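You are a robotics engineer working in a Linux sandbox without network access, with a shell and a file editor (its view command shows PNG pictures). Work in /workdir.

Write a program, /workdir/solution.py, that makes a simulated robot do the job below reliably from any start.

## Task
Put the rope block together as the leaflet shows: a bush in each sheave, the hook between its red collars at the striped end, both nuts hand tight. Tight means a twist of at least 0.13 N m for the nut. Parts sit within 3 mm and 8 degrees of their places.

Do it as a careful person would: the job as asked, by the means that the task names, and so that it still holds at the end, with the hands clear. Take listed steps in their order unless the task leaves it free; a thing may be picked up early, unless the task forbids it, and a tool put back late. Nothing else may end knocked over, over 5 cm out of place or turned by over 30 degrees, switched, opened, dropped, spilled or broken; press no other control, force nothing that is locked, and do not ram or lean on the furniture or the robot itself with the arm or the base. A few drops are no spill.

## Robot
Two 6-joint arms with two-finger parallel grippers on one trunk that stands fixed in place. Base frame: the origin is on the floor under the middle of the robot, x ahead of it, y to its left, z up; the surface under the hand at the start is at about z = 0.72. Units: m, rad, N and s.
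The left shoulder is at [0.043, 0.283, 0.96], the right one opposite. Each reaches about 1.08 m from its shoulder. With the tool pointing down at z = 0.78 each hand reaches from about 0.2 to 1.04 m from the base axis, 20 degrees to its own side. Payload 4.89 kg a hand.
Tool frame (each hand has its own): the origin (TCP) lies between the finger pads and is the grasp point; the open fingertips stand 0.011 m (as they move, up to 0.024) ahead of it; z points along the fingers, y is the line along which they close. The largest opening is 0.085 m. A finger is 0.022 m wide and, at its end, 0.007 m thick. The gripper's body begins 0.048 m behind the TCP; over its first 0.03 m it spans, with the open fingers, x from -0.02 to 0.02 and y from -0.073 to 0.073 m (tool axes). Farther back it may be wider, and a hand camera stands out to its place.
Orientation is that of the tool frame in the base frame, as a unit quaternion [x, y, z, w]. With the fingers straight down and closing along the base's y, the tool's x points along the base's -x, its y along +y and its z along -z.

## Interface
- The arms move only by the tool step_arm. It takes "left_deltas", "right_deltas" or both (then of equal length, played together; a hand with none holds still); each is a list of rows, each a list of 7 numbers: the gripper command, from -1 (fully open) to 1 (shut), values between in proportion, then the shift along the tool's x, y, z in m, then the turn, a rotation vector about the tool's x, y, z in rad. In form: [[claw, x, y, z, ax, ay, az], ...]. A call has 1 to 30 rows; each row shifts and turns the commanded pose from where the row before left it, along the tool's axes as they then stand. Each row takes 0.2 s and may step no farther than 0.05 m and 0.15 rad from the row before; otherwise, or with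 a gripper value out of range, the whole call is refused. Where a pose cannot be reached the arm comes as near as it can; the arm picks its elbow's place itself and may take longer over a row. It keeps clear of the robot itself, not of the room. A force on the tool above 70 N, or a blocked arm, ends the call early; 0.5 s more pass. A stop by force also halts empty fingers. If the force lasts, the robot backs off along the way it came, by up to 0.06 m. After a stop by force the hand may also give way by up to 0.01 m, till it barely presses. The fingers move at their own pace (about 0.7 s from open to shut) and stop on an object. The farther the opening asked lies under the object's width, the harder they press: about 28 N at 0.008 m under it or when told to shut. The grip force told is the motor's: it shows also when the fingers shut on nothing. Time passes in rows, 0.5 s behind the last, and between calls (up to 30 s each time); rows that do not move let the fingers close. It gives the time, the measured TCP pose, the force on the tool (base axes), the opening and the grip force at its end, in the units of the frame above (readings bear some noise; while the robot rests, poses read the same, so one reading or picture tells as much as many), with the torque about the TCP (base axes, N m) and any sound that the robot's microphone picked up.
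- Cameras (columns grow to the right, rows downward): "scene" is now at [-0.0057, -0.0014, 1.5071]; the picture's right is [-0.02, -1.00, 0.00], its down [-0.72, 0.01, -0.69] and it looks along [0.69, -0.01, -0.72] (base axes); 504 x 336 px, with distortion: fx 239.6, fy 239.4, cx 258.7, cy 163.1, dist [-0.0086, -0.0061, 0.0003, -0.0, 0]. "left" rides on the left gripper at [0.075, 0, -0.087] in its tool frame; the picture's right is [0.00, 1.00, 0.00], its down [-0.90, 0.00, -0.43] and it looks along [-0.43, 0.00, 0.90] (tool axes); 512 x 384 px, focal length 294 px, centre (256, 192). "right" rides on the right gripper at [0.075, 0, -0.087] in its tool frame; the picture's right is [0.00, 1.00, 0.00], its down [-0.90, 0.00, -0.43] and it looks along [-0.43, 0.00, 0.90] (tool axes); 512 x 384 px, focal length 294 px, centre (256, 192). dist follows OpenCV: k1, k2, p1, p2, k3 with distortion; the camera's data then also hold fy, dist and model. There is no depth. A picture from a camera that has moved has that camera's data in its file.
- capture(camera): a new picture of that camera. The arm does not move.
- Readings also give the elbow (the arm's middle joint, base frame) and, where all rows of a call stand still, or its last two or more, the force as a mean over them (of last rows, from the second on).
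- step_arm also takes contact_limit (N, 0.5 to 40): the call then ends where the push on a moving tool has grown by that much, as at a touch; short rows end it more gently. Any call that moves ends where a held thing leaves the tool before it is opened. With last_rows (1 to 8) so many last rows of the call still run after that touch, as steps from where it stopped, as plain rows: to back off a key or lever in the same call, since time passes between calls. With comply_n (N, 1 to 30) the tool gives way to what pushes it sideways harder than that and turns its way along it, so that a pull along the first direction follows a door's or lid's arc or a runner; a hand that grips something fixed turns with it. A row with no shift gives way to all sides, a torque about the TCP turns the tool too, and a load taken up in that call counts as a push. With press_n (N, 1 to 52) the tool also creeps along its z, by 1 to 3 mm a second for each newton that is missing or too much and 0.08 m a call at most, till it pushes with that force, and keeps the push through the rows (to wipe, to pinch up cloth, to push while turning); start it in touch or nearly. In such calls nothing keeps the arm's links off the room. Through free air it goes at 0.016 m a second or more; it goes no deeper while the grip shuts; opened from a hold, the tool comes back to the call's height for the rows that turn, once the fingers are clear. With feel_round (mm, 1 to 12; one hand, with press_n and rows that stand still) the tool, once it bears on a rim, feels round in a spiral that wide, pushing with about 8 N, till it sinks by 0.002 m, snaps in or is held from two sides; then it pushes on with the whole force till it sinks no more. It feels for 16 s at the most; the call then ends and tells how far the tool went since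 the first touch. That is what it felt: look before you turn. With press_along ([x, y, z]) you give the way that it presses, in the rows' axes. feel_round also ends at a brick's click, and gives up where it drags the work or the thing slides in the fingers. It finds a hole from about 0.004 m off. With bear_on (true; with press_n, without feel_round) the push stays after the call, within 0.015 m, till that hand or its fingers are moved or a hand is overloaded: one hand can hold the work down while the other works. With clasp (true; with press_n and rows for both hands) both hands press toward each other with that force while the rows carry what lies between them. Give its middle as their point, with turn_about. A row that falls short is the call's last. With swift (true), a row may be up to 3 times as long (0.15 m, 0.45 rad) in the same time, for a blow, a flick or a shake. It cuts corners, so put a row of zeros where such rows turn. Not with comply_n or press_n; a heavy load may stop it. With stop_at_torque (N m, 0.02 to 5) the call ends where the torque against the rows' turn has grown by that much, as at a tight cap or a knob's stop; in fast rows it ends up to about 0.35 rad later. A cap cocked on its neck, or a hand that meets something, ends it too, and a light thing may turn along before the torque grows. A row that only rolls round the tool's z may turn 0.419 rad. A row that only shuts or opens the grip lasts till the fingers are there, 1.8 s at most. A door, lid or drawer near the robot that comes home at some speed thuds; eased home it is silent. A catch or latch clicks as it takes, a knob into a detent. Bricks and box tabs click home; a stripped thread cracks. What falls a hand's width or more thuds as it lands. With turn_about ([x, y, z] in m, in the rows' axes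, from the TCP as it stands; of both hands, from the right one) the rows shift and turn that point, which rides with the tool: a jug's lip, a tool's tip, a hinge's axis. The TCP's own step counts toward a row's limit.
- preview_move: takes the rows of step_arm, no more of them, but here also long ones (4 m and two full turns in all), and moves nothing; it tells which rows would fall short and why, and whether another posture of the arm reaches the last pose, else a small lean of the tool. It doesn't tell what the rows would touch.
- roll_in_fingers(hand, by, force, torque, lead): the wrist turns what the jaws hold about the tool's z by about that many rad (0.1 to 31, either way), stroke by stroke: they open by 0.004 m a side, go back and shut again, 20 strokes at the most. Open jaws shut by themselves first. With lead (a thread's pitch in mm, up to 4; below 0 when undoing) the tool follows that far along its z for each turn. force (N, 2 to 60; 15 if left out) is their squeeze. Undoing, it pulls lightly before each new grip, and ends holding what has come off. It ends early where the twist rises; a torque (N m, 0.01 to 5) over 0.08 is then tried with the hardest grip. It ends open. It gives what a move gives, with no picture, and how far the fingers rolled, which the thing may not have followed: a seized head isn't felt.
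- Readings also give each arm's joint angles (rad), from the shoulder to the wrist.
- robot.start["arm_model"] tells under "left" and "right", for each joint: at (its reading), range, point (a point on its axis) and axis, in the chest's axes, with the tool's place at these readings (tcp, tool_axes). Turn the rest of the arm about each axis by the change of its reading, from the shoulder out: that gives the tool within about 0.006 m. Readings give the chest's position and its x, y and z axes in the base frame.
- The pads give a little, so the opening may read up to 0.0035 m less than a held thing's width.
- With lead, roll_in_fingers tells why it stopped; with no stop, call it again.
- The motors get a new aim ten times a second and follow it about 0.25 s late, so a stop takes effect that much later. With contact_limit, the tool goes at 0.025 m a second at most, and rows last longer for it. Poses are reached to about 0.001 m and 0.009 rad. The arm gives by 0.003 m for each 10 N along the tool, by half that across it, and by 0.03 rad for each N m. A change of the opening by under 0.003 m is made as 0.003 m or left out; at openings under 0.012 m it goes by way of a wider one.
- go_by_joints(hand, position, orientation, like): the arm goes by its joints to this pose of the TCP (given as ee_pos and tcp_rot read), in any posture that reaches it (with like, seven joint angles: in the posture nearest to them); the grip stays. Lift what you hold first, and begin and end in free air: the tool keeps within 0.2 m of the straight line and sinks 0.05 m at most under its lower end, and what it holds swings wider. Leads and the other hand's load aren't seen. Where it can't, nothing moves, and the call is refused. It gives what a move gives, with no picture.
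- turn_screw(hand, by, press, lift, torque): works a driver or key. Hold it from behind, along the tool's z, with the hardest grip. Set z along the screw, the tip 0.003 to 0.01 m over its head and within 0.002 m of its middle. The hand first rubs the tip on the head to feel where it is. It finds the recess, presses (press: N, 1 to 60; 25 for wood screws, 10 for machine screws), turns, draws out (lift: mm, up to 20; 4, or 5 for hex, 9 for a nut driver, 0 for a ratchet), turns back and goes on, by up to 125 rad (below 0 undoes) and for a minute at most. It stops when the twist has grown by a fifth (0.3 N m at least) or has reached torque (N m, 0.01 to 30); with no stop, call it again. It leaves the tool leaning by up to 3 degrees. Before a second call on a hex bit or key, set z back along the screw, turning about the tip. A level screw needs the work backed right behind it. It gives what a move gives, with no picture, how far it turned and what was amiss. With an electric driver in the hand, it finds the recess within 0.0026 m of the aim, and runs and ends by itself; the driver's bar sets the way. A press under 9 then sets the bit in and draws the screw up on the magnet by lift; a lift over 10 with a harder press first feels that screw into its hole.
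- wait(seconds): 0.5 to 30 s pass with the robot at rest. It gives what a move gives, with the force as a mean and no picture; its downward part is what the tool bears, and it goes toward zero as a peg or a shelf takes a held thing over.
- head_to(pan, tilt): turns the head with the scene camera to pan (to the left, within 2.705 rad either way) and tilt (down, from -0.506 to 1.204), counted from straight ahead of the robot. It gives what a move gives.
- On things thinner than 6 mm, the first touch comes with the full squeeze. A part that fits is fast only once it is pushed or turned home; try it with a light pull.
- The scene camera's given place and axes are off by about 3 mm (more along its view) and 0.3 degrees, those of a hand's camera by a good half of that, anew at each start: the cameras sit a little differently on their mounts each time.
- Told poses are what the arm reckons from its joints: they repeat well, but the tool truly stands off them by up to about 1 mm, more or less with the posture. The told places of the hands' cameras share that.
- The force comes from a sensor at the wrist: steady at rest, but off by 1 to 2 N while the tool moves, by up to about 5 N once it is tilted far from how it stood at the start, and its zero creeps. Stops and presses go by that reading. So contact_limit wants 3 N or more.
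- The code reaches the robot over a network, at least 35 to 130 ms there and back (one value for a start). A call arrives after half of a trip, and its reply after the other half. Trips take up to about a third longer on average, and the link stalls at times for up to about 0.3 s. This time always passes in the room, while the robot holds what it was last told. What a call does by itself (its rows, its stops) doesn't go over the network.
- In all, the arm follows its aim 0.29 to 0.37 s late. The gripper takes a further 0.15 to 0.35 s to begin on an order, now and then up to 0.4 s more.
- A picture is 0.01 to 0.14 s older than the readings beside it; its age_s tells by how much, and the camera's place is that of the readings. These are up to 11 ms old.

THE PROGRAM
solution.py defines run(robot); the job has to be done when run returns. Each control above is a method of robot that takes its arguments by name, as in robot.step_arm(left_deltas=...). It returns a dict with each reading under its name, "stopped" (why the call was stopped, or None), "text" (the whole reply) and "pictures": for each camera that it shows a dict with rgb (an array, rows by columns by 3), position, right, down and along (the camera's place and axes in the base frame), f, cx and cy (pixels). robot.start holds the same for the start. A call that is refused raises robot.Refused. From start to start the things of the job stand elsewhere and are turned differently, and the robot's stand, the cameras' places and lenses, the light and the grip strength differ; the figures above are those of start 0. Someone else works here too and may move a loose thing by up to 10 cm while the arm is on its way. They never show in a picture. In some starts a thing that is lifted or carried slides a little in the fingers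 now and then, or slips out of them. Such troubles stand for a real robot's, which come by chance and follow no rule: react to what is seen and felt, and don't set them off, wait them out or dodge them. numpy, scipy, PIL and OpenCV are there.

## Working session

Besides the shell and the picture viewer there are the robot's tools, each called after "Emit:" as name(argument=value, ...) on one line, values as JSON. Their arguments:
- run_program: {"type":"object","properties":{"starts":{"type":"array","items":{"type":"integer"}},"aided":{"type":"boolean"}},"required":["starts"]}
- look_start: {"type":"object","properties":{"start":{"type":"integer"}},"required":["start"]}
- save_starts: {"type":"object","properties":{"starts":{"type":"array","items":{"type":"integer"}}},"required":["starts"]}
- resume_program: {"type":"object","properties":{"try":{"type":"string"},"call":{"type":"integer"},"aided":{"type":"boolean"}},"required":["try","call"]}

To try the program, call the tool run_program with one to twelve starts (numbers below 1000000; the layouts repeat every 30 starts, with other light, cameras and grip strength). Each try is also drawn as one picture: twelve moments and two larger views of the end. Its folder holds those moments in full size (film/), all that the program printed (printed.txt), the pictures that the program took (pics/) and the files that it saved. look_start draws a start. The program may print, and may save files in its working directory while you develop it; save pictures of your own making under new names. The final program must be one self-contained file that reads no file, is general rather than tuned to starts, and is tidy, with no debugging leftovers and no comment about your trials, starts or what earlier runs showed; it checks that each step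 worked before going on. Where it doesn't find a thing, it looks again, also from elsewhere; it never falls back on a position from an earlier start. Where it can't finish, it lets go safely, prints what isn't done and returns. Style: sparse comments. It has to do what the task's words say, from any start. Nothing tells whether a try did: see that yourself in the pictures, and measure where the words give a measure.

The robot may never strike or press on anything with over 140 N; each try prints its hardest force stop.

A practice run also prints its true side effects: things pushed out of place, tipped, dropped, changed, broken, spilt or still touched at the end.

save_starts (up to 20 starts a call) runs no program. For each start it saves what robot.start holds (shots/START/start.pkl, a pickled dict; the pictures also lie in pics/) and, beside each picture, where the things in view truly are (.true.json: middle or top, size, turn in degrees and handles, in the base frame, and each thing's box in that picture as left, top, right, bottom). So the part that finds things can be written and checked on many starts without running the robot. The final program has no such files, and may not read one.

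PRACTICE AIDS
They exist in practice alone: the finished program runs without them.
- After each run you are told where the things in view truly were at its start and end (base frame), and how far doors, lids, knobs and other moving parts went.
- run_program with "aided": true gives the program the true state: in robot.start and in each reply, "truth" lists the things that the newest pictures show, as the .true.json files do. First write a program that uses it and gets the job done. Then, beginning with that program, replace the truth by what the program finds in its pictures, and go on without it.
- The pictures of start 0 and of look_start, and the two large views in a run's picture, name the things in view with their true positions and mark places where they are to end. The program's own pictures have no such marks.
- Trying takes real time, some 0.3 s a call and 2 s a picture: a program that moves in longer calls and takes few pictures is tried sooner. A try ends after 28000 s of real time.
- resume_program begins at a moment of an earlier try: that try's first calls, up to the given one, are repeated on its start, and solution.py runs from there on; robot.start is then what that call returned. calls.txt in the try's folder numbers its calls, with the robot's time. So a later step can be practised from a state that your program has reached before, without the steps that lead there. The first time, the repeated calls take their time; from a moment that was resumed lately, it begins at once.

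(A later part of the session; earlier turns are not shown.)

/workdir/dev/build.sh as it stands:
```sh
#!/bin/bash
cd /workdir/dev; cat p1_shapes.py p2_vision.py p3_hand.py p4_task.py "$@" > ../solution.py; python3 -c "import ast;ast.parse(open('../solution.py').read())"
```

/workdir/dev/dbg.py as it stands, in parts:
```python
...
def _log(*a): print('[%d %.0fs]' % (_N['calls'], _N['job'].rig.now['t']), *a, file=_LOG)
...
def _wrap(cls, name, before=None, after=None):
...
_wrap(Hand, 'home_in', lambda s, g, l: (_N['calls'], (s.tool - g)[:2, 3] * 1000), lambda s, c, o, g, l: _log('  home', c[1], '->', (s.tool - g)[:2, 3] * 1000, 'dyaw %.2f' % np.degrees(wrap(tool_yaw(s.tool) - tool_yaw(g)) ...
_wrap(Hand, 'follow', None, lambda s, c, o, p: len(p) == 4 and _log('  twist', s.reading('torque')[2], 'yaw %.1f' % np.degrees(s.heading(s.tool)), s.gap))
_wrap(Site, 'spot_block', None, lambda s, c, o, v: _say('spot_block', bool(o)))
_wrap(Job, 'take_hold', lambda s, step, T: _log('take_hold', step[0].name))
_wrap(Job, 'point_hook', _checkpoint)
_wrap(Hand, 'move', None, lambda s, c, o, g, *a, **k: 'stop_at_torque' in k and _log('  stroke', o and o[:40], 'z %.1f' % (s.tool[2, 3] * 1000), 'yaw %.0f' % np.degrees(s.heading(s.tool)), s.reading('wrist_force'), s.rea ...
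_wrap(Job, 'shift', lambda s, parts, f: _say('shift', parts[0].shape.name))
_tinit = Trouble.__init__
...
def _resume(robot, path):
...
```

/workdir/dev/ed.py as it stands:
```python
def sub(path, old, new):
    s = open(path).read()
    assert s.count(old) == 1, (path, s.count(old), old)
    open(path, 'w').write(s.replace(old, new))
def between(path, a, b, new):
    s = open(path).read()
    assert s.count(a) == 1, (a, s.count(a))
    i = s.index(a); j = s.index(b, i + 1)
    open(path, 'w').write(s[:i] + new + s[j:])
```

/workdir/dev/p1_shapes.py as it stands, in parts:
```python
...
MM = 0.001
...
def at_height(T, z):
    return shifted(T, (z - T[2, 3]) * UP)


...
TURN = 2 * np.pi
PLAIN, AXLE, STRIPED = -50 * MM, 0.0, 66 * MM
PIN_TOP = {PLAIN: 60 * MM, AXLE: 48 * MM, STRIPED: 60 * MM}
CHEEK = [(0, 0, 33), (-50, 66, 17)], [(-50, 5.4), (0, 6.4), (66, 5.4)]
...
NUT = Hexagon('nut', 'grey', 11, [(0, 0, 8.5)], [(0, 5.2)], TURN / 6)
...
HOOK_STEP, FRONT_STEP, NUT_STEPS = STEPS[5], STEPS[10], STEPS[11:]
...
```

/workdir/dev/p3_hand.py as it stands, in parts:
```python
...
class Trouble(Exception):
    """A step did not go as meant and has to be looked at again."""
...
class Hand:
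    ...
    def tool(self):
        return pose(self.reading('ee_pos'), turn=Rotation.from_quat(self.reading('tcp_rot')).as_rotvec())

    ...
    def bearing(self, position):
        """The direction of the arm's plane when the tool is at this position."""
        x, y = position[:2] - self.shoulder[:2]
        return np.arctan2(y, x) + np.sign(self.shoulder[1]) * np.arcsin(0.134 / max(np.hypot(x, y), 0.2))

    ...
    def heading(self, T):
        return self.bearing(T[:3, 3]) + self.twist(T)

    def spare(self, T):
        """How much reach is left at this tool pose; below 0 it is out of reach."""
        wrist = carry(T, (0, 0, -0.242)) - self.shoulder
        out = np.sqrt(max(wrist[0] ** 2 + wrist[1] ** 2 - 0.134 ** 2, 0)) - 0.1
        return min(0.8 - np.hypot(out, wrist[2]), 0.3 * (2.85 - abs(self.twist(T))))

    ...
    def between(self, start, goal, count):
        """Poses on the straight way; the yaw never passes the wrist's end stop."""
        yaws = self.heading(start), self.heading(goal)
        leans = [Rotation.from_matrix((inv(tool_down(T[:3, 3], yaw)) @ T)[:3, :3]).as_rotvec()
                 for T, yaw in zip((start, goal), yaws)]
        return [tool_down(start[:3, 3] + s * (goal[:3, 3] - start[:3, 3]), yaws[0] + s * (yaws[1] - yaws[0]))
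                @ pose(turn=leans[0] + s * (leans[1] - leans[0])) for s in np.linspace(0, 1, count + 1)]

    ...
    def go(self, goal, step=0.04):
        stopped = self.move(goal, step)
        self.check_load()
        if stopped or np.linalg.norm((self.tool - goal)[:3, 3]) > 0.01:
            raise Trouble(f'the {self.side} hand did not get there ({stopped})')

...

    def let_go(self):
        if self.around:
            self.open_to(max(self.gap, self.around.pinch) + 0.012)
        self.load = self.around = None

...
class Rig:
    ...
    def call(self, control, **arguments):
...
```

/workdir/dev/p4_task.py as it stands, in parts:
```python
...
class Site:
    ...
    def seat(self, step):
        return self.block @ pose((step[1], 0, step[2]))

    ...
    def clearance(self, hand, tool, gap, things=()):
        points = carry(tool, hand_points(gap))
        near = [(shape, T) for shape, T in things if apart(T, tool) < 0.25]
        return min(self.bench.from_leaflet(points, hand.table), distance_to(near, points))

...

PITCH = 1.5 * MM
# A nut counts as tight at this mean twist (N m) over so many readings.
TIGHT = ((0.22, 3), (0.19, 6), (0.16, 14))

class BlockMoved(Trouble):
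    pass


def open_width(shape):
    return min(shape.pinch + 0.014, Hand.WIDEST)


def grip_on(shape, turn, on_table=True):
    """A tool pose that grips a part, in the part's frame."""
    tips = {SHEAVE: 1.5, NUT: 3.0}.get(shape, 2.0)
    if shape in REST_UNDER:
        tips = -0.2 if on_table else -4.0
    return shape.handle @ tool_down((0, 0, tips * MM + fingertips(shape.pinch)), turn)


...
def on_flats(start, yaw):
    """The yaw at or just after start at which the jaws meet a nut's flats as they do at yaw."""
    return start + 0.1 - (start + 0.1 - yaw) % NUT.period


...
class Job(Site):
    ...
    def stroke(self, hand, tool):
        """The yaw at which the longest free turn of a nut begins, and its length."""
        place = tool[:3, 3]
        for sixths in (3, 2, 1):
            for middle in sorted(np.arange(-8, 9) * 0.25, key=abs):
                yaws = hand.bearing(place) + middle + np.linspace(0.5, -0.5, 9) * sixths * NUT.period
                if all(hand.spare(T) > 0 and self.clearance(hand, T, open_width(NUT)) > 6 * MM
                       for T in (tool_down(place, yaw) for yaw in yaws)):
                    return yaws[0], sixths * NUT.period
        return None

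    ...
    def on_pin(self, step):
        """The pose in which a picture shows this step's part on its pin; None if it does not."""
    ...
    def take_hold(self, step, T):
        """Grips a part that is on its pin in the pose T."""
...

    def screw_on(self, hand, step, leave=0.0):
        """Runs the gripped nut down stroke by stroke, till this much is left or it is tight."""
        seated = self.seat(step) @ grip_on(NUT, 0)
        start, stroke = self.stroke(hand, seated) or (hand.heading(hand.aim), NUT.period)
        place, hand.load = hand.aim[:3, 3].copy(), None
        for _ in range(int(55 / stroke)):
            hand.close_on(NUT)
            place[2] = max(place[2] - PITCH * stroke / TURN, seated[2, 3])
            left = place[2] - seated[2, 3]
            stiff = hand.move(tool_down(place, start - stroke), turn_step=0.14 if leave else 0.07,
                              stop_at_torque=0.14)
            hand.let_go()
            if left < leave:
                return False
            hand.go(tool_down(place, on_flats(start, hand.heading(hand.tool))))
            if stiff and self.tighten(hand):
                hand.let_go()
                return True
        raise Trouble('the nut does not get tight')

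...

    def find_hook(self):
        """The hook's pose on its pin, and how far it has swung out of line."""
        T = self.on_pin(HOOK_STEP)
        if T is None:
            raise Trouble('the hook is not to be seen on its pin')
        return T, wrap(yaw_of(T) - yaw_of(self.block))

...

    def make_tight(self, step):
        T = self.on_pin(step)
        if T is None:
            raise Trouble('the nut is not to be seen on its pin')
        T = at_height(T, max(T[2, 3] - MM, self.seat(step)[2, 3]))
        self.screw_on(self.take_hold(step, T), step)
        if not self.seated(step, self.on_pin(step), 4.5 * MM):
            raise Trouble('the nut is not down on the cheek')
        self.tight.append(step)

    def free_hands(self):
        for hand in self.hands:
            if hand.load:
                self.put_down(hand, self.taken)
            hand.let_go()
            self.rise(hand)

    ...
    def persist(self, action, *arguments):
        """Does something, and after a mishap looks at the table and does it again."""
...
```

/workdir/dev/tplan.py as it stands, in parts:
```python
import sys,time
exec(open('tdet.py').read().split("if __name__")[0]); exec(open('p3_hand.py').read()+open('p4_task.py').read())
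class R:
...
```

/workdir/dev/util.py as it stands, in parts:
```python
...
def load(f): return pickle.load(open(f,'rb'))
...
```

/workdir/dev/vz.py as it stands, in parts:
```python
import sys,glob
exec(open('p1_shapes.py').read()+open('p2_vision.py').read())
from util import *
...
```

```bash
cd /workdir/dev && python3 - <<'EOF'
from ed import *
sub('p3_hand.py', '''    def let_go(self):''', '''    def roll(self, by, twist):
        """One stroke on a nut with the hardest grip, ending open; True if it met this twist."""
        stopped = self.rig.call('roll_in_fingers', hand=self.side, by=by, force=60, torque=twist, lead=PITCH / MM)
        self.aim, self.opening, self.load = self.tool, self.gap, None
        return stopped is not None and 'twist' in stopped

    def let_go(self):''')
sub('p1_shapes.py', "PIN_TOP = {", "PITCH = 1.5 * MM\nPIN_TOP = {")
between('p4_task.py', 'PITCH = 1.5 * MM', 'class BlockMoved', '''# Twists in N m: a nut that has come down, and a tight one. The last is for a block that turns along.
SNUG, TIGHT = 0.11, (0.22, 0.2, 0.17)


''')
sub('p4_task.py', '''        for sixths in (3, 2, 1):
            for middle in sorted(np.arange(-8, 9) * 0.25, key=abs):
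                yaws = hand.bearing(place) + middle + np.linspace(0.5, -0.5, 9) * sixths * NUT.period
                if all(hand.spare(T) > 0 and self.clearance(hand, T, open_width(NUT)) > 6 * MM
                       for T in (tool_down(place, yaw) for yaw in yaws)):
                    return yaws[0], sixths * NUT.period
''', '''        for stroke in (2 * NUT.period, NUT.period):
            for middle in sorted(np.arange(-8, 9) * 0.25, key=abs):
                yaws = hand.bearing(place) + middle + np.linspace(stroke / 2, -stroke / 2 - 0.2, 9)
                if all(hand.spare(T) > 0 and self.clearance(hand, T, open_width(NUT)) > 6 * MM
                       for T in (tool_down(place, yaw) for yaw in yaws)):
                    return yaws[0], stroke
''')
between('p4_task.py', '    def screw_on(', '    def find_hook(', '''    def screw_on(self, hand, step, leave=0.0):
        """Runs the gripped nut down stroke by stroke, till this much is left or it is snug."""
        seated = self.seat(step) @ grip_on(NUT, 0)
        start, stroke = self.stroke(hand, seated) or (hand.heading(hand.aim), NUT.period)
        place = hand.aim[:3, 3].copy()
        for _ in range(int(55 / stroke)):
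            snug = hand.roll(stroke, SNUG)
            place[2] = max(place[2] - PITCH * stroke / TURN, seated[2, 3])
            hand.go(tool_down(place, on_flats(start, hand.heading(hand.tool))))
            if snug or place[2] - seated[2, 3] < leave:
                return
        raise Trouble('the nut does not come down')

''')
between('p4_task.py', '    def make_tight(', '    def free_hands(', '''    def make_tight(self, step):
        for twist in TIGHT:
            T = self.on_pin(step)
            if T is None:
                raise Trouble('the nut is not to be seen on its pin')
            hand = self.take_hold(step, at_height(T, max(T[2, 3] - MM, self.seat(step)[2, 3])))
            self.screw_on(hand, step)
            if hand.roll(0.3, twist) and self.seated(step, self.on_pin(step), 4.5 * MM):
                return self.tight.append(step)
        raise Trouble('the nut does not get tight')

''')
between('dbg.py', "_wrap(Hand, 'follow'", "_wrap(Site, 'spot_block'", '''_wrap(Hand, 'roll', lambda s, *a: (s.tool, s.rig.now['t']), lambda s, c, o, by, tw: _log('  roll %.2f %.2f' % (by, tw), o, 'from %.0f by %.1f' % (np.degrees(s.twist(c[0])), np.degrees(s.heading(s.tool) - s.heading(c[0]))), 'dt %.1f' % (s.rig.now['t'] - c[1]), 'z %.1f' % (s.tool[2, 3] * 1000), (s.tool - c[0])[:3, 3] * 1000, s.rig.now.get('strokes'), s.gap))
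''')
between('dbg.py', "_wrap(Hand, 'move'", "_wrap(Job, 'shift'", '')
EOF
ls ../runs/017_start1/s0*| tail -8; grep -n "=== step 1[0-3]" ../runs/017_start1/log.txt;  grep -n "=== step 1[0-3]" ../runs/017_start4/log.txt | head
```

```text
../runs/017_start1/s0329.pkl
../runs/017_start1/s0363.pkl
../runs/017_start1/s0420.pkl
../runs/017_start1/s0476.pkl
../runs/017_start1/s0478.pkl
../runs/017_start1/s0524.pkl
../runs/017_start1/s0578.pkl
../runs/017_start1/s0604.pkl
232:[329 531s] === step 10 front cheek
259:[363 590s] === step 11 nut
286:[420 755s] === step 12 nut
313:[476 919s] === step 13 nut
316:[478 921s] === step 13 nut
344:[524 1022s] === step 13 nut
380:[578 1134s] === step 13 nut
400:[604 1173s] === step 13 nut
232:[323 501s] === step 10 front cheek
254:[351 550s] === step 10 front cheek
280:[385 606s] === step 10 front cheek
307:[419 663s] === step 10 front cheek
337:[471 748s] === step 11 nut
351:[493 789s] === step 11 nut
356:[497 796s] === step 11 nut
361:[501 804s] === step 11 nut
366:[507 812s] === step 11 nut
371:[513 822s] === step 11 nut
```

```bash
cd /workdir/dev && cat > e4.py <<'EOF'
def run(robot):
    job = _resume(robot, '/workdir/runs/017_start1/s0363.pkl')
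    for h in job.hands: h.camera[:3, 3] = (0.075, 0, -0.087)
    for step in NUT_STEPS: job.persist(job.do, step)
    job.persist(job.point_hook)
    for step in NUT_STEPS: job.persist(job.make_tight, step)
    print(np.degrees(job.find_hook()[1]))
EOF
./build.sh dbg.py e4.py
```

```text
(no output)
```

Emit:
resume_program(try="017_start1", call=363, aided=true)

```text
start 1: the program ran to its end; ended at 1275 s after 205 calls; force stops 0; side effects: none; picture: runs/023_start1/film.png
truly, at the start (base frame, m): back cheek middle [0.679, 0.037, 0.75], turned 83.0 degrees; middle plate middle [0.711, 0.339, 0.736], turned -98.0 degrees; front cheek middle [0.808, 0.305, 0.736], turned -98.0 degrees; sheave middle [0.679, 0.224, 0.728], turned 3.0 degrees; bronze bush middle [0.632, -0.076, 0.728], turned -70.0 degrees; long spacer middle [0.766, 0.197, 0.728], turned -164.0 degrees; hook collar middle [0.804, -0.134, 0.726], turned -69.0 degrees; sheave middle [0.581, 0.216, 0.728], turned -88.0 degrees; bronze bush middle [0.573, -0.147, 0.728], turned -113.0 degrees; long spacer middle [0.591, 0.081, 0.728], turned -141.0 degrees; hook collar middle [0.825, -0.196, 0.726], turned -63.0 degrees; hook middle [0.811, -0.07, 0.727], turned -179.0 degrees; nut middle [0.66, -0.158, 0.725], turned -135.0 degrees; nut middle [0.806, -0.266, 0.725], turned 2.0 degrees; plate rest middle [0.759, 0.321, 0.727], turned -98.0 degrees
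truly, at the end (base frame, m): back cheek middle [0.682, 0.034, 0.75], turned 84.0 degrees; middle plate middle [0.679, 0.01, 0.743], turned 83.0 degrees; front cheek middle [0.682, 0.034, 0.764], turned 84.0 degrees; sheave middle [0.682, 0.026, 0.753], turned 43.0 degrees; sheave middle [0.681, 0.026, 0.732], turned -50.0 degrees; hook middle [0.691, 0.134, 0.743], turned 85.0 degrees; nut middle [0.676, -0.024, 0.771], turned -91.0 degrees; nut middle [0.688, 0.092, 0.771], turned 99.0 degrees; plate rest middle [0.76, 0.321, 0.727], turned -98.0 degrees; leaflet middle [1.047, 0.06, 0.853], turned -79.0 degrees; stove leg middle [0.677, 0.845, 0.808], turned -90.0 degrees
[452] Looking again: the block is not where it was.
[476] Looking again: the block is not where it was.
[492] Looking again: the block is not where it was.
[508] Looking again: the block is not where it was.
1.3480928150348006
```

```bash
cd /workdir && grep -v -E "refit|stopped|lower" runs/023_start1/log.txt | cut -c1-150
```

```text
[363 590s] === step 11 nut
[363 590s] take nut right [ 661. -156.  720.] twist 4 spare 0.257
[373 606s]   gap 0.0166
[376 610s]   held nut m0.98 s0.71 c1.00 at [739.7  43.5 810.4] 52.2 err [-0.3  1.5 -0.1] tilt 1 dyaw 0.2 moved [ 0.02  0.   -0.  ] tilt 0.3 gap 0.0166
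[376 610s]   block OK block m0.82 s0.58 c0.00 at [683.   27.4 721.4] 86.1 err [-0.4  1.4  1.4] tilt 0 dyaw 0.1
[379 615s]   home [0.62 0.09] -> [-0.38 -0.11] dyaw -0.31 n 1
[380 616s]   rest [-0.8   0.8   0.2  -0.12 -0.11  0.  ] z 811.6
[382 620s]   rest [-0.3   0.9   0.2  -0.11 -0.06  0.01] z 806.3
[384 630s]   roll 2.09 0.11 False from 60 by -119.6 dt 8.0 z 802.5 [ 0.2 -0.8 -0.2] 2 0.0259
[386 642s]   roll 2.09 0.11 False from 60 by -119.8 dt 8.6 z 802.1 [-0.2 -0.1 -0.3] 2 0.0259
[388 655s]   roll 2.09 0.11 False from 60 by -120.3 dt 8.5 z 801.5 [-0.3 -0.6 -0.4] 2 0.0259
[390 668s]   roll 2.09 0.11 False from 60 by -119.9 dt 8.3 z 801.3 [-0.2 -0.4 -0.4] 2 0.0259
[392 680s]   roll 2.09 0.11 False from 60 by -120.0 dt 8.3 z 800.3 [-0.2  0.  -0.5] 2 0.0259
[394 692s]   roll 2.09 0.11 False from 60 by -119.9 dt 8.2 z 799.6 [ 0.1 -0.5 -0.8] 2 0.0259
[396 705s]   roll 2.09 0.11 False from 60 by -119.9 dt 8.6 z 799.2 [-0.4 -0.1 -0.5] 2 0.0259
[398 718s]   roll 2.09 0.11 False from 60 by -120.2 dt 8.5 z 799.2 [-0.4 -0.5 -0.2] 2 0.0259
[400 730s]   roll 2.09 0.11 False from 60 by -120.3 dt 8.6 z 798.5 [-0.9 -2.3 -0.5] 2 0.0259
[402 743s]   roll 2.09 0.11 False from 60 by -120.0 dt 8.6 z 797.8 [-0.9 -2.1 -0.6] 2 0.0259
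[404 755s]   roll 2.09 0.11 False from 60 by -119.9 dt 8.3 z 797.7 [-0.8 -1.  -0.3] 2 0.0259
[409 763s]   block OK block m0.84 s0.27 c0.00 at [682.1  26.1 720.3] 84.8 err [-0.2  0.   0.3] tilt 0 dyaw -0.2
[409 763s]   on_pin YES nut m1.00 s1.00 c1.00 at [677.6 -23.3 770.6] 110.5 err [-0.4  0.6  1.1] tilt 0 dyaw -1.5 off [0.38 0.02 4.35] tilt 1.0 swing 2
[409 763s] === step 12 nut
[409 763s] take nut right [ 807. -265.  721.] twist -29 spare 0.148
[417 776s]   gap 0.0166
[420 782s]   held nut m0.99 s0.71 c0.97 at [638.4  67.4 810.8] 119.3 err [-0.6  0.4  0.3] tilt 1 dyaw 0.3 moved [ 0.02  0.01 -0.  ] tilt 0.2 gap 0.016
[420 782s]   block OK block m0.85 s0.54 c0.00 at [682.5  26.8 722.7] 84.5 err [0.3 0.8 2.7] tilt 0 dyaw -0.5
[424 788s]   home [-0.06 -0.69] -> [-0.16 -0.59] dyaw -0.12 n 2
[425 789s]   rest [-0.6   0.8  -0.6  -0.1  -0.08  0.  ] z 814.1
[427 792s]   rest [-0.4   1.    0.4  -0.13 -0.05 -0.01] z 807.8
[429 802s]   roll 2.09 0.11 False from 60 by -119.8 dt 8.0 z 802.6 [ 0.1 -0.1 -0.5] 2 0.0259
[431 815s]   roll 2.09 0.11 False from 60 by -120.3 dt 8.3 z 802.0 [ 0.1 -0.3 -0.6] 2 0.0259
[433 828s]   roll 2.09 0.11 False from 60 by -120.0 dt 8.8 z 801.6 [-0.4  0.4 -0.5] 2 0.0259
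[435 840s]   roll 2.09 0.11 False from 60 by -120.0 dt 8.6 z 801.3 [ 0.3 -0.3 -0.3] 2 0.0259
[437 853s]   roll 2.09 0.11 False from 60 by -120.3 dt 8.3 z 801.3 [-0.2  0.1  0.1] 2 0.0259
[439 865s]   roll 2.09 0.11 False from 60 by -119.9 dt 8.4 z 800.4 [-0.4  0.2 -0.4] 2 0.0259
[441 878s]   roll 2.09 0.11 False from 60 by -120.0 dt 8.5 z 799.7 [ 0.2 -0.3 -0.5] 2 0.0259
[443 890s]   roll 2.09 0.11 False from 60 by -119.7 dt 8.3 z 799.4 [-0.2  0.3 -0.5] 2 0.0259
[445 902s]   roll 2.09 0.11 False from 60 by -120.1 dt 8.3 z 798.8 [ 0.3 -0.4 -0.7] 2 0.0259
[447 915s]   roll 2.09 0.11 False from 60 by -120.2 dt 8.3 z 798.3 [-0.3  0.3 -0.5] 2 0.0259
[452 923s]   block FAILED block m0.63 s0.06 c0.00 at [680.4  26.7 720.2] 83.3 err [-1.7  0.6  0.2] tilt 0 dyaw -1.7
[452 923s] TROUBLE the block is not where it was
[452 923s]   on_pin NO block m0.63 s0.06 c0.00 at [680.4  26.7 720.2] 83.3 err [-1.7  0.6  0.2] tilt 0 dyaw -1.7 off [-66.38   2.14 -48.47] tilt 0.0 s
[454 926s]   block OK block m0.99 s0.24 c0.00 at [682.6  26.3 720.1] 84.8 err [0.3 0.2 0.1] tilt 0 dyaw -0.2
[456 927s] === step 12 nut
[458 932s]   block OK block m0.93 s0.39 c0.00 at [682.4  26.6 721.3] 84.8 err [0.2 0.6 1.3] tilt 0 dyaw -0.2
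[458 932s]   on_pin YES nut m0.97 s1.00 c1.00 at [688.2  91.1 771.9] 120.4 err [-0.9  0.1  2.4] tilt 0 dyaw 0.4 off [-1.19  0.1   4.58] tilt 1.0 swing
[458 932s] take_hold nut
[463 946s]   roll 2.09 0.11 False from 61 by -120.2 dt 8.0 z 798.7 [-0.3  1.3 -0.5] 2 0.0259
[465 958s]   roll 2.09 0.11 False from 61 by -120.2 dt 8.2 z 798.0 [-0.6  1.9 -0.7] 2 0.0259
[467 971s]   roll 2.09 0.11 False from 61 by -120.3 dt 8.6 z 797.8 [-0.7  2.8 -0.5] 2 0.0259
[469 983s]   roll 2.09 0.11 False from 61 by -119.9 dt 8.5 z 797.4 [-0.3  0.7 -0.6] 2 0.0259
[471 996s]   roll 2.09 0.11 False from 61 by -120.0 dt 8.4 z 797.0 [-0.5  2.2 -0.3] 2 0.0259
[476 1004s]   block FAILED block m0.65 s0.10 c0.00 at [680.6  26.9 720.2] 83.3 err [-1.5  0.8  0.2] tilt 0 dyaw -0.7
[476 1004s] TROUBLE the block is not where it was
[476 1004s]   on_pin NO block m0.65 s0.10 c0.00 at [680.6  26.9 720.2] 83.3 err [-1.5  0.8  0.2] tilt 0 dyaw -0.7 off [-65.86   1.85 -47.15] tilt 0.0 
[478 1007s]   block OK block m0.97 s0.25 c0.00 at [681.9  26.4 720.1] 84.4 err [-0.4  0.4  0.1] tilt 0 dyaw 0.4
[480 1008s] === step 12 nut
[482 1013s]   block OK block m0.94 s0.39 c0.00 at [682.7  27.  721.5] 84.4 err [0.5 0.9 1.5] tilt 0 dyaw 0.4
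[482 1013s]   on_pin YES nut m0.98 s0.83 c1.00 at [688.7  92.5 768.5] 120.9 err [-0.3  0.4  1. ] tilt 0 dyaw 0.9 off [-0.21  0.49  1.06] tilt 0.6 swin
[482 1013s] take_hold nut
[487 1027s]   roll 2.09 0.11 False from 61 by -119.9 dt 8.0 z 795.4 [ 0.1 -0.1 -0.5] 2 0.0259
[492 1035s]   block FAILED block m0.58 s0.11 c0.00 at [680.7  26.7 720.2] 83.4 err [-1.4  0.7  0.2] tilt 0 dyaw -0.6
[492 1035s] TROUBLE the block is not where it was
[492 1035s]   on_pin NO block m0.58 s0.11 c0.00 at [680.7  26.7 720.2] 83.4 err [-1.4  0.7  0.2] tilt 0 dyaw -0.6 off [-66.41   2.03 -47.27] tilt 0.0 
[494 1038s]   block OK block m0.97 s0.25 c0.00 at [681.7  26.7 720.1] 84.5 err [-0.5  0.7  0.1] tilt 0 dyaw 0.5
[496 1039s] === step 12 nut
[498 1044s]   block OK block m0.94 s0.39 c0.00 at [682.2  26.5 721. ] 84.4 err [0.  0.5 1. ] tilt 0 dyaw 0.4
[498 1044s]   on_pin YES nut m0.98 s0.83 c1.00 at [688.2  91.6 769.3] 121.6 err [-0.8 -0.5  2.8] tilt 0 dyaw 0.6 off [-0.68  0.45  2.28] tilt 0.5 swin
[498 1044s] take_hold nut
[503 1058s]   roll 2.09 0.11 False from 62 by -120.1 dt 8.0 z 796.3 [-0.7  1.4 -0.6] 2 0.0259
[508 1066s]   block FAILED block m0.56 s0.11 c0.00 at [680.4  26.6 720.3] 83.6 err [-1.7  0.6  0.3] tilt 0 dyaw -0.4
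[508 1066s] TROUBLE the block is not where it was
[508 1066s]   on_pin NO block m0.56 s0.11 c0.00 at [680.4  26.6 720.3] 83.6 err [-1.7  0.6  0.3] tilt 0 dyaw -0.4 off [-66.11   1.87 -46.77] tilt 0.0 
[510 1069s]   block OK block m0.94 s0.25 c0.00 at [681.6  26.5 720.2] 84.6 err [-0.7  0.4  0.2] tilt 0 dyaw 0.6
[512 1070s] === step 12 nut
[514 1074s]   block OK block m0.95 s0.39 c0.00 at [682.   26.4 720.5] 84.6 err [-0.2  0.4  0.5] tilt 0 dyaw 0.6
[514 1074s]   on_pin YES nut m1.00 s0.83 c1.00 at [687.7  91.5 768.8] 122.3 err [-1.3 -0.5  2.3] tilt 0 dyaw 1.3 off [-0.66  0.45  2.24] tilt 0.6 swin
[514 1074s] take_hold nut
[519 1089s]   roll 2.09 0.11 False from 63 by -120.2 dt 8.0 z 795.5 [-0.8  1.3 -0.4] 2 0.0259
[524 1097s]   block OK block m0.95 s0.38 c0.00 at [682.1  26.  720.6] 84.7 err [-0.2 -0.   0.6] tilt 0 dyaw 0.7
[524 1097s]   on_pin YES nut m0.97 s0.83 c1.00 at [687.8  91.2 769. ] 122.8 err [-0.1 -0.8  3.5] tilt 0 dyaw 0.8 off [-0.59  0.32  2.43] tilt 0.1 swin
[524 1097s] === step 13 nut
[526 1102s]   block OK block m0.66 s0.47 c0.00 at [682.5  26.5 721.1] 84.8 err [0.2 0.5 1.1] tilt 0 dyaw 0.8
[526 1102s]   on_pin YES hook m0.91 s0.68 c1.00 at [689.   92.4 736. ] 86.0 err [-1.1  0.4  0.2] tilt 0 dyaw 1.0 off [ 0.18 -0.52 -1.18] tilt 0.3 swin
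[526 1102s] === step 13 nut
[528 1107s]   block OK block m0.77 s0.18 c0.00 at [681.6  25.8 720.4] 84.7 err [-0.7 -0.3  0.4] tilt 0 dyaw 0.7
[528 1107s]   on_pin YES nut m0.99 s1.00 c1.00 at [676.9 -23.5 771.2] 112.7 err [-0.1  0.4  1.7] tilt 0 dyaw 0.7 off [0.52 0.04 4.81] tilt 0.9 swing 2
[528 1107s] take_hold nut
[533 1121s]   roll 2.09 0.11 False from 60 by -119.8 dt 8.0 z 797.3 [-0.2  1.  -0.6] 2 0.0259
[535 1133s]   roll 2.09 0.11 False from 60 by -120.2 dt 8.3 z 796.9 [-0.5 -0.8 -0.5] 2 0.0259
[537 1146s]   roll 2.09 0.11 False from 60 by -119.8 dt 8.5 z 796.4 [-0.6  0.1 -0.3] 2 0.0259
[539 1159s]   roll 2.09 0.11 False from 61 by -120.2 dt 8.6 z 795.9 [-0.5  0.1 -0.6] 2 0.0259
[541 1171s]   roll 2.09 0.11 False from 61 by -120.0 dt 8.6 z 795.6 [ 0.1 -0.7 -0.5] 2 0.0259
[543 1184s]   roll 2.09 0.11 False from 61 by -119.7 dt 8.6 z 795.4 [-0.8  0.2 -0.3] 2 0.0259
[545 1196s]   roll 2.09 0.11 False from 61 by -120.2 dt 8.3 z 793.4 [ 0.1 -0.2 -0.5] 2 0.0259
[547 1214s]   roll 2.09 0.11 True from 61 by -12.8 dt 13.9 z 792.8 [ 1.2  0.1 -0.6] 2 0.0259
[549 1229s]   roll 0.30 0.22 True from 48 by -9.9 dt 13.4 z 794.0 [-0.7 -0.9  0. ] 2 0.0259
[553 1233s]   block OK block m0.88 s0.54 c0.00 at [681.4  25.8 720.2] 84.5 err [-0.9 -0.2  0.2] tilt 0 dyaw 0.5
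[553 1233s]   on_pin YES nut m0.98 s0.82 c1.00 at [676.3 -24.  768.2] 90.6 err [-0.7 -0.1  2.7] tilt 0 dyaw 1.6 off [-0.1   0.3   2.05] tilt 0.8 swing
[553 1233s] === step 13 nut
[555 1234s]   block OK block m0.95 s0.39 c0.00 at [681.9  26.4 720.3] 84.5 err [-0.4  0.4  0.3] tilt 0 dyaw 0.5
[555 1234s]   on_pin YES nut m1.00 s0.82 c1.00 at [687.8  92.5 766.8] 122.4 err [-0.2  0.4  1.3] tilt 0 dyaw 0.4 off [0.35 0.43 0.58] tilt 0.5 swing 3
[555 1234s] take_hold nut
[560 1254s]   roll 2.09 0.11 True from 63 by -8.6 dt 13.0 z 793.7 [0.1 0.  0. ] 2 0.0259
[562 1269s]   roll 0.30 0.22 True from 54 by -13.5 dt 13.5 z 793.8 [0.2 0.  0.1] 2 0.0259
[566 1273s]   block OK block m0.95 s0.38 c0.00 at [680.9  26.2 720.3] 83.9 err [-0.2  0.2  0.3] tilt 0 dyaw -0.1
[566 1273s]   on_pin YES nut m0.98 s0.83 c1.00 at [687.7  91.3 768.8] 100.3 err [-0.3 -0.7  3.3] tilt 0 dyaw 1.3 off [-0.59  0.15  2.4 ] tilt 0.5 swin
[568 1275s]   block OK block m0.81 s0.37 c0.00 at [680.7  26.1 720.7] 83.8 err [-0.4  0.   0.7] tilt 0 dyaw -0.2
[568 1275s]   on_pin YES hook m0.99 s0.54 c0.98 at [687.9  91.9 736.8] 85.2 err [-1.6 -0.1  1. ] tilt 0 dyaw 0.2 off [ 0.21 -0.01  0.17] tilt 0.2 swin
```

```bash
cd /workdir && grep -E "survey|=== step|take |TROUBLE|calibrated" runs/017_start12/log.txt | cut -c1-230 | awk '!seen[substr($0,index($0,"]"))]++' | head -50; ls runs/017_start12/pics | head -5
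```

```text
[18 28s] survey (0.28, 0.0) missing ['nut'] [('spacer', np.float64(0.58), [867.0, -446.0])]
[36 56s] survey (0.22, 0.08) missing ['nut'] []
[54 84s] survey (0.22, -0.08) missing ['sheave', 'nut'] []
[65 103s] calibrated left True table 720.2 [-0.95 -1.78 -0.6 ]
[68 110s] calibrated right False table 720.0 [0. 0. 0.]
[70 111s] === step 0 collar
[88 141s] survey (0.28, 0.0) missing ['nut'] []
[124 199s] take collar left [707. 156. 720.] twist -4 spare 0.214
[152 244s] === step 1 spacer
[205 329s] take spacer left [939. 336. 720.] twist 27 spare 0.027
[233 374s] === step 2 bush
[286 460s] take bush left [725.  80. 720.] twist 2 spare 0.165
[313 502s] === step 3 sheave
[366 588s] take sheave left [464. 414. 720.] twist -4 spare 0.518
[392 628s] === step 4 middle plate
[409 653s] survey (0.28, 0.0) missing ['nut'] [('spacer', np.float64(0.52), [866.0, -444.0])]
[445 709s] take middle plate left [505. 522. 735.] twist -111 spare 0.276
[482 772s] TROUBLE the middle plate has slid in the fingers
[509 817s] survey (0.28, 0.0) missing ['nut'] [('spacer', np.float64(0.5), [866.0, -445.0])]
[545 875s] take middle plate left [503. 521. 734.] twist -110 spare 0.278
[608 981s] survey (0.28, 0.0) missing ['nut'] [('spacer', np.float64(0.53), [866.0, -445.0])]
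[644 1039s] take middle plate left [502. 520. 734.] twist -111 spare 0.275
[675 1084s] === step 5 hook
[692 1110s] survey (0.28, 0.0) missing ['nut'] [('spacer', np.float64(0.57), [865.0, -446.0])]
[728 1168s] take hook left [845. 261. 720.] twist 17 spare 0.063
[752 1205s] === step 6 collar
[805 1295s] take collar left [858. 157. 720.] twist 24 spare 0.070
[833 1340s] === step 7 spacer
[886 1437s] TROUBLE the spacer is out of reach
[1012 1666s] survey (0.28, 0.0) missing ['nut'] [('spacer', np.float64(0.39), [865.0, -444.0])]
[1120 1851s] survey (0.28, 0.0) missing ['nut'] [('spacer', np.float64(0.43), [864.0, -442.0])]
[1282 2138s] survey (0.28, 0.0) missing ['nut'] [('spacer', np.float64(0.43), [865.0, -444.0])]
000_left.json
000_left.png
000_right.json
000_right.png
000_scene.json
```

View /workdir/runs/017_start12/film.png

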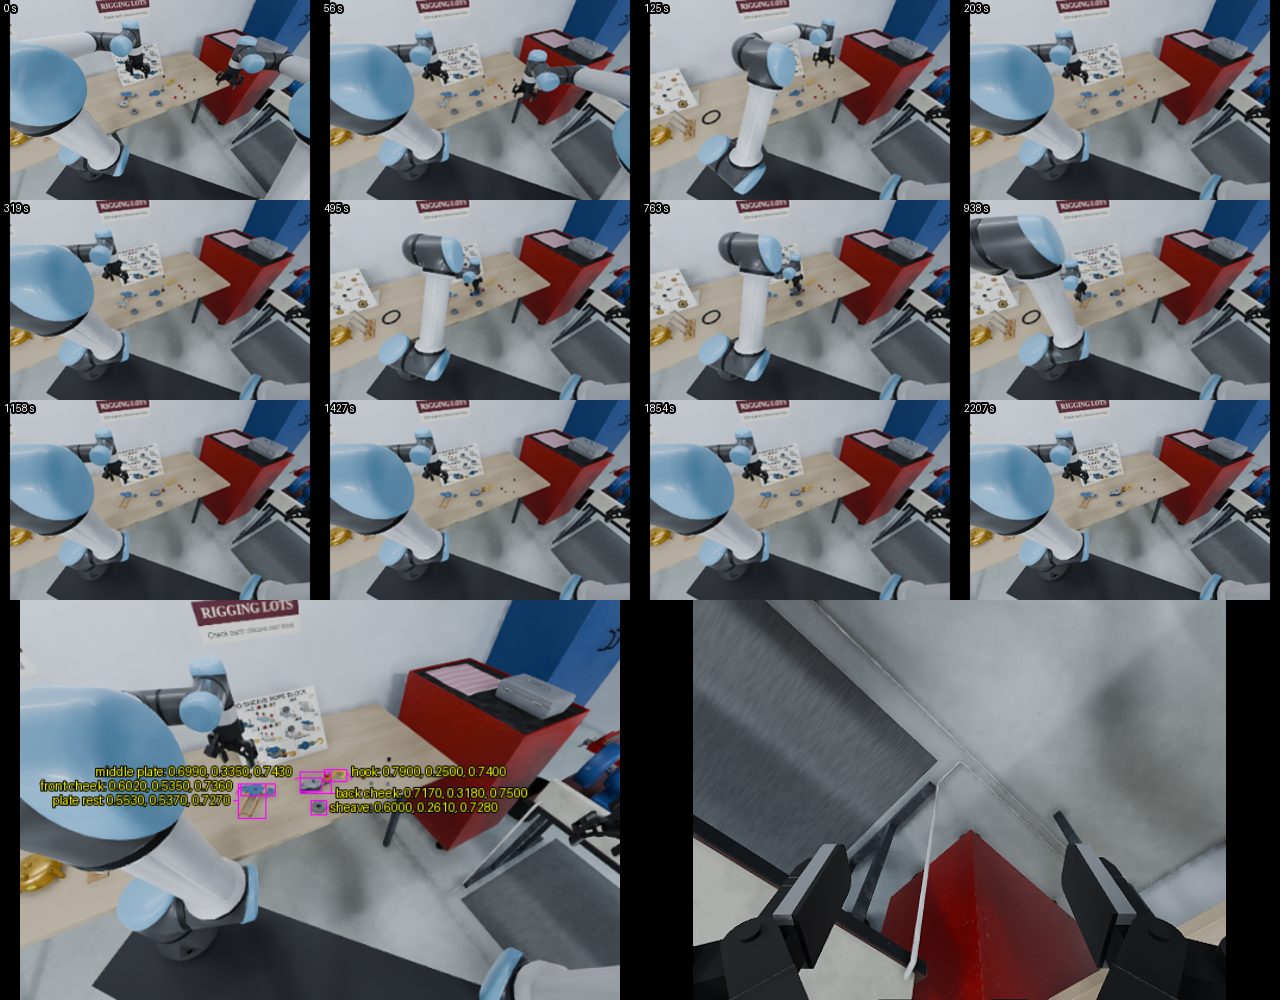

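```bash
cd /workdir && python3 - <<'EOF'
import json, glob, pickle, numpy as np
np.set_printoptions(precision=2, suppress=True, linewidth=200)
for s in range(30):
    st = pickle.load(open('shots/%d/start.pkl' % s, 'rb'))
    T = {}
    for f in glob.glob('shots/%d/**/*.true.json' % s, recursive=True):
        j = json.load(open(f)); j = j if isinstance(j, list) else j.get('things', j)
        for t in j: T[(t['name'], tuple(t['centre']))] = t
    P = np.array([t['centre'][:2] for t in T.values() if t['name'] in ('back cheek','middle plate','front cheek','sheave','bronze bush','long spacer','hook collar','hook','nut')])
    oth = {t['name']: (t['centre'][:2], t['yaw']) for t in T.values() if t['name'] in ('leaflet', 'pan ring')}
    print(s, 'pan', st['head pan, tilt'], 'L', np.array(st['left_ee_pos']), 'R', np.array(st['right_ee_pos']), len(P), 'mean', P.mean(0), 'min', P.min(0), 'max', P.max(0), oth)
EOF
```

```text
0 pan [-0.017, 0.808] L [0.66 0.21 1.04] R [ 0.62 -0.19  1.07] 14 mean [0.69 0.03] min [ 0.58 -0.26] max [0.86 0.35] {}
1 pan [0.161, 0.843] L [0.65 0.22 1.  ] R [ 0.65 -0.33  0.97] 14 mean [0.71 0.03] min [ 0.57 -0.27] max [0.82 0.34] {}
2 pan [-0.089, 0.838] L [0.64 0.09 0.98] R [ 0.55 -0.42  1.02] 14 mean [ 0.68 -0.1 ] min [ 0.6  -0.41] max [0.81 0.28] {}
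3 pan [0.03, 0.845] L [0.63 0.16 1.05] R [ 0.52 -0.34  1.06] 14 mean [ 0.73 -0.1 ] min [ 0.57 -0.34] max [0.86 0.25] {}
4 pan [0.047, 0.846] L [0.6  0.14 1.03] R [ 0.72 -0.35  0.98] 14 mean [ 0.69 -0.06] min [ 0.56 -0.34] max [0.86 0.3 ] {'leaflet': ([1.031, -0.066], -70.0)}
5 pan [0.077, 0.834] L [0.69 0.31 1.03] R [ 0.65 -0.26  0.97] 14 mean [ 0.74 -0.03] min [ 0.57 -0.3 ] max [0.88 0.32] {}
6 pan [-0.065, 0.681] L [0.53 0.18 1.02] R [ 0.53 -0.37  0.99] 14 mean [ 0.69 -0.13] min [ 0.57 -0.4 ] max [0.82 0.21] {}
7 pan [-0.035, 0.838] L [0.54 0.16 1.05] R [ 0.73 -0.32  0.99] 14 mean [ 0.7  -0.05] min [ 0.58 -0.35] max [0.84 0.31] {'leaflet': ([1.026, -0.076], -103.0)}
8 pan [-0.105, 0.846] L [0.6  0.23 1.  ] R [ 0.55 -0.31  0.97] 14 mean [ 0.72 -0.08] min [ 0.59 -0.39] max [0.86 0.3 ] {}
9 pan [0.068, 0.838] L [0.51 0.23 1.06] R [ 0.64 -0.36  1.05] 14 mean [ 0.7  -0.02] min [ 0.57 -0.29] max [0.86 0.39] {}
10 pan [0.037, 0.815] L [0.62 0.19 1.06] R [ 0.68 -0.43  0.99] 14 mean [ 0.72 -0.09] min [ 0.61 -0.36] max [0.86 0.33] {}
11 pan [0.241, 0.824] L [0.57 0.33 1.04] R [ 0.53 -0.18  1.03] 14 mean [0.72 0.12] min [ 0.6  -0.18] max [0.82 0.42] {}
12 pan [0.316, 0.82] L [0.53 0.36 1.03] R [ 0.68 -0.16  0.98] 13 mean [0.73 0.25] min [0.47 0.02] max [0.94 0.54] {}
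13 pan [0.141, 0.855] L [0.53 0.18 1.02] R [ 0.57 -0.23  1.01] 14 mean [ 0.69 -0.  ] min [ 0.57 -0.22] max [0.82 0.32] {}
14 pan [-0.01, 0.86] L [0.55 0.12 0.97] R [ 0.52 -0.29  1.04] 14 mean [ 0.68 -0.04] min [ 0.57 -0.34] max [0.83 0.33] {}
15 pan [0.253, 0.768] L [0.66 0.31 1.06] R [ 0.59 -0.23  1.06] 14 mean [0.68 0.01] min [ 0.57 -0.27] max [0.83 0.35] {}
16 pan [0.01, 0.805] L [0.73 0.33 0.99] R [ 0.61 -0.33  1.  ] 14 mean [ 0.71 -0.  ] min [ 0.58 -0.3 ] max [0.85 0.33] {}
17 pan [-0.024, 0.848] L [0.66 0.25 1.07] R [ 0.53 -0.18  1.05] 14 mean [0.71 0.01] min [ 0.58 -0.23] max [0.85 0.36] {}
18 pan [0.073, 0.826] L [0.53 0.19 1.04] R [ 0.58 -0.21  1.06] 14 mean [ 0.72 -0.01] min [ 0.63 -0.28] max [0.84 0.39] {}
19 pan [0.122, 0.826] L [0.62 0.22 0.99] R [ 0.51 -0.22  1.05] 14 mean [ 0.7 -0. ] min [ 0.6  -0.23] max [0.91 0.37] {}
20 pan [0.211, 0.833] L [0.54 0.17 1.06] R [ 0.58 -0.24  0.97] 14 mean [0.71 0.04] min [ 0.59 -0.18] max [0.84 0.31] {}
21 pan [0.126, 0.815] L [0.59 0.28 1.03] R [ 0.68 -0.27  1.04] 14 mean [0.69 0.09] min [ 0.57 -0.18] max [0.85 0.43] {}
22 pan [-0.024, 0.838] L [0.63 0.19 0.98] R [ 0.66 -0.38  1.06] 14 mean [ 0.7  -0.12] min [ 0.56 -0.38] max [0.89 0.23] {}
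23 pan [0.134, 0.812] L [0.55 0.24 1.06] R [ 0.52 -0.2   1.03] 14 mean [ 0.7 -0. ] min [ 0.59 -0.27] max [0.85 0.3 ] {}
24 pan [0.033, 0.824] L [0.54 0.15 1.05] R [ 0.68 -0.3   1.06] 14 mean [ 0.68 -0.08] min [ 0.58 -0.36] max [0.81 0.31] {}
25 pan [-0.052, 0.834] L [0.69 0.22 0.99] R [ 0.65 -0.41  1.06] 14 mean [ 0.71 -0.07] min [ 0.59 -0.34] max [0.87 0.32] {'leaflet': ([1.018, 0.107], -88.0)}
26 pan [-0.091, 0.848] L [0.55 0.13 1.01] R [ 0.67 -0.44  1.03] 14 mean [ 0.7  -0.09] min [ 0.58 -0.35] max [0.87 0.32] {}
27 pan [-0.002, 0.836] L [0.58 0.14 1.02] R [ 0.58 -0.31  1.06] 14 mean [ 0.71 -0.05] min [ 0.58 -0.3 ] max [0.84 0.35] {}
28 pan [-0.216, 0.874] L [0.64 0.06 1.  ] R [ 0.64 -0.48  1.  ] 14 mean [ 0.67 -0.15] min [ 0.58 -0.43] max [0.83 0.26] {'leaflet': ([1.004, -0.018], -86.0)}
29 pan [0.126, 0.803] L [0.54 0.29 1.02] R [ 0.61 -0.2   1.03] 14 mean [0.71 0.07] min [ 0.58 -0.24] max [0.89 0.41] {}
```

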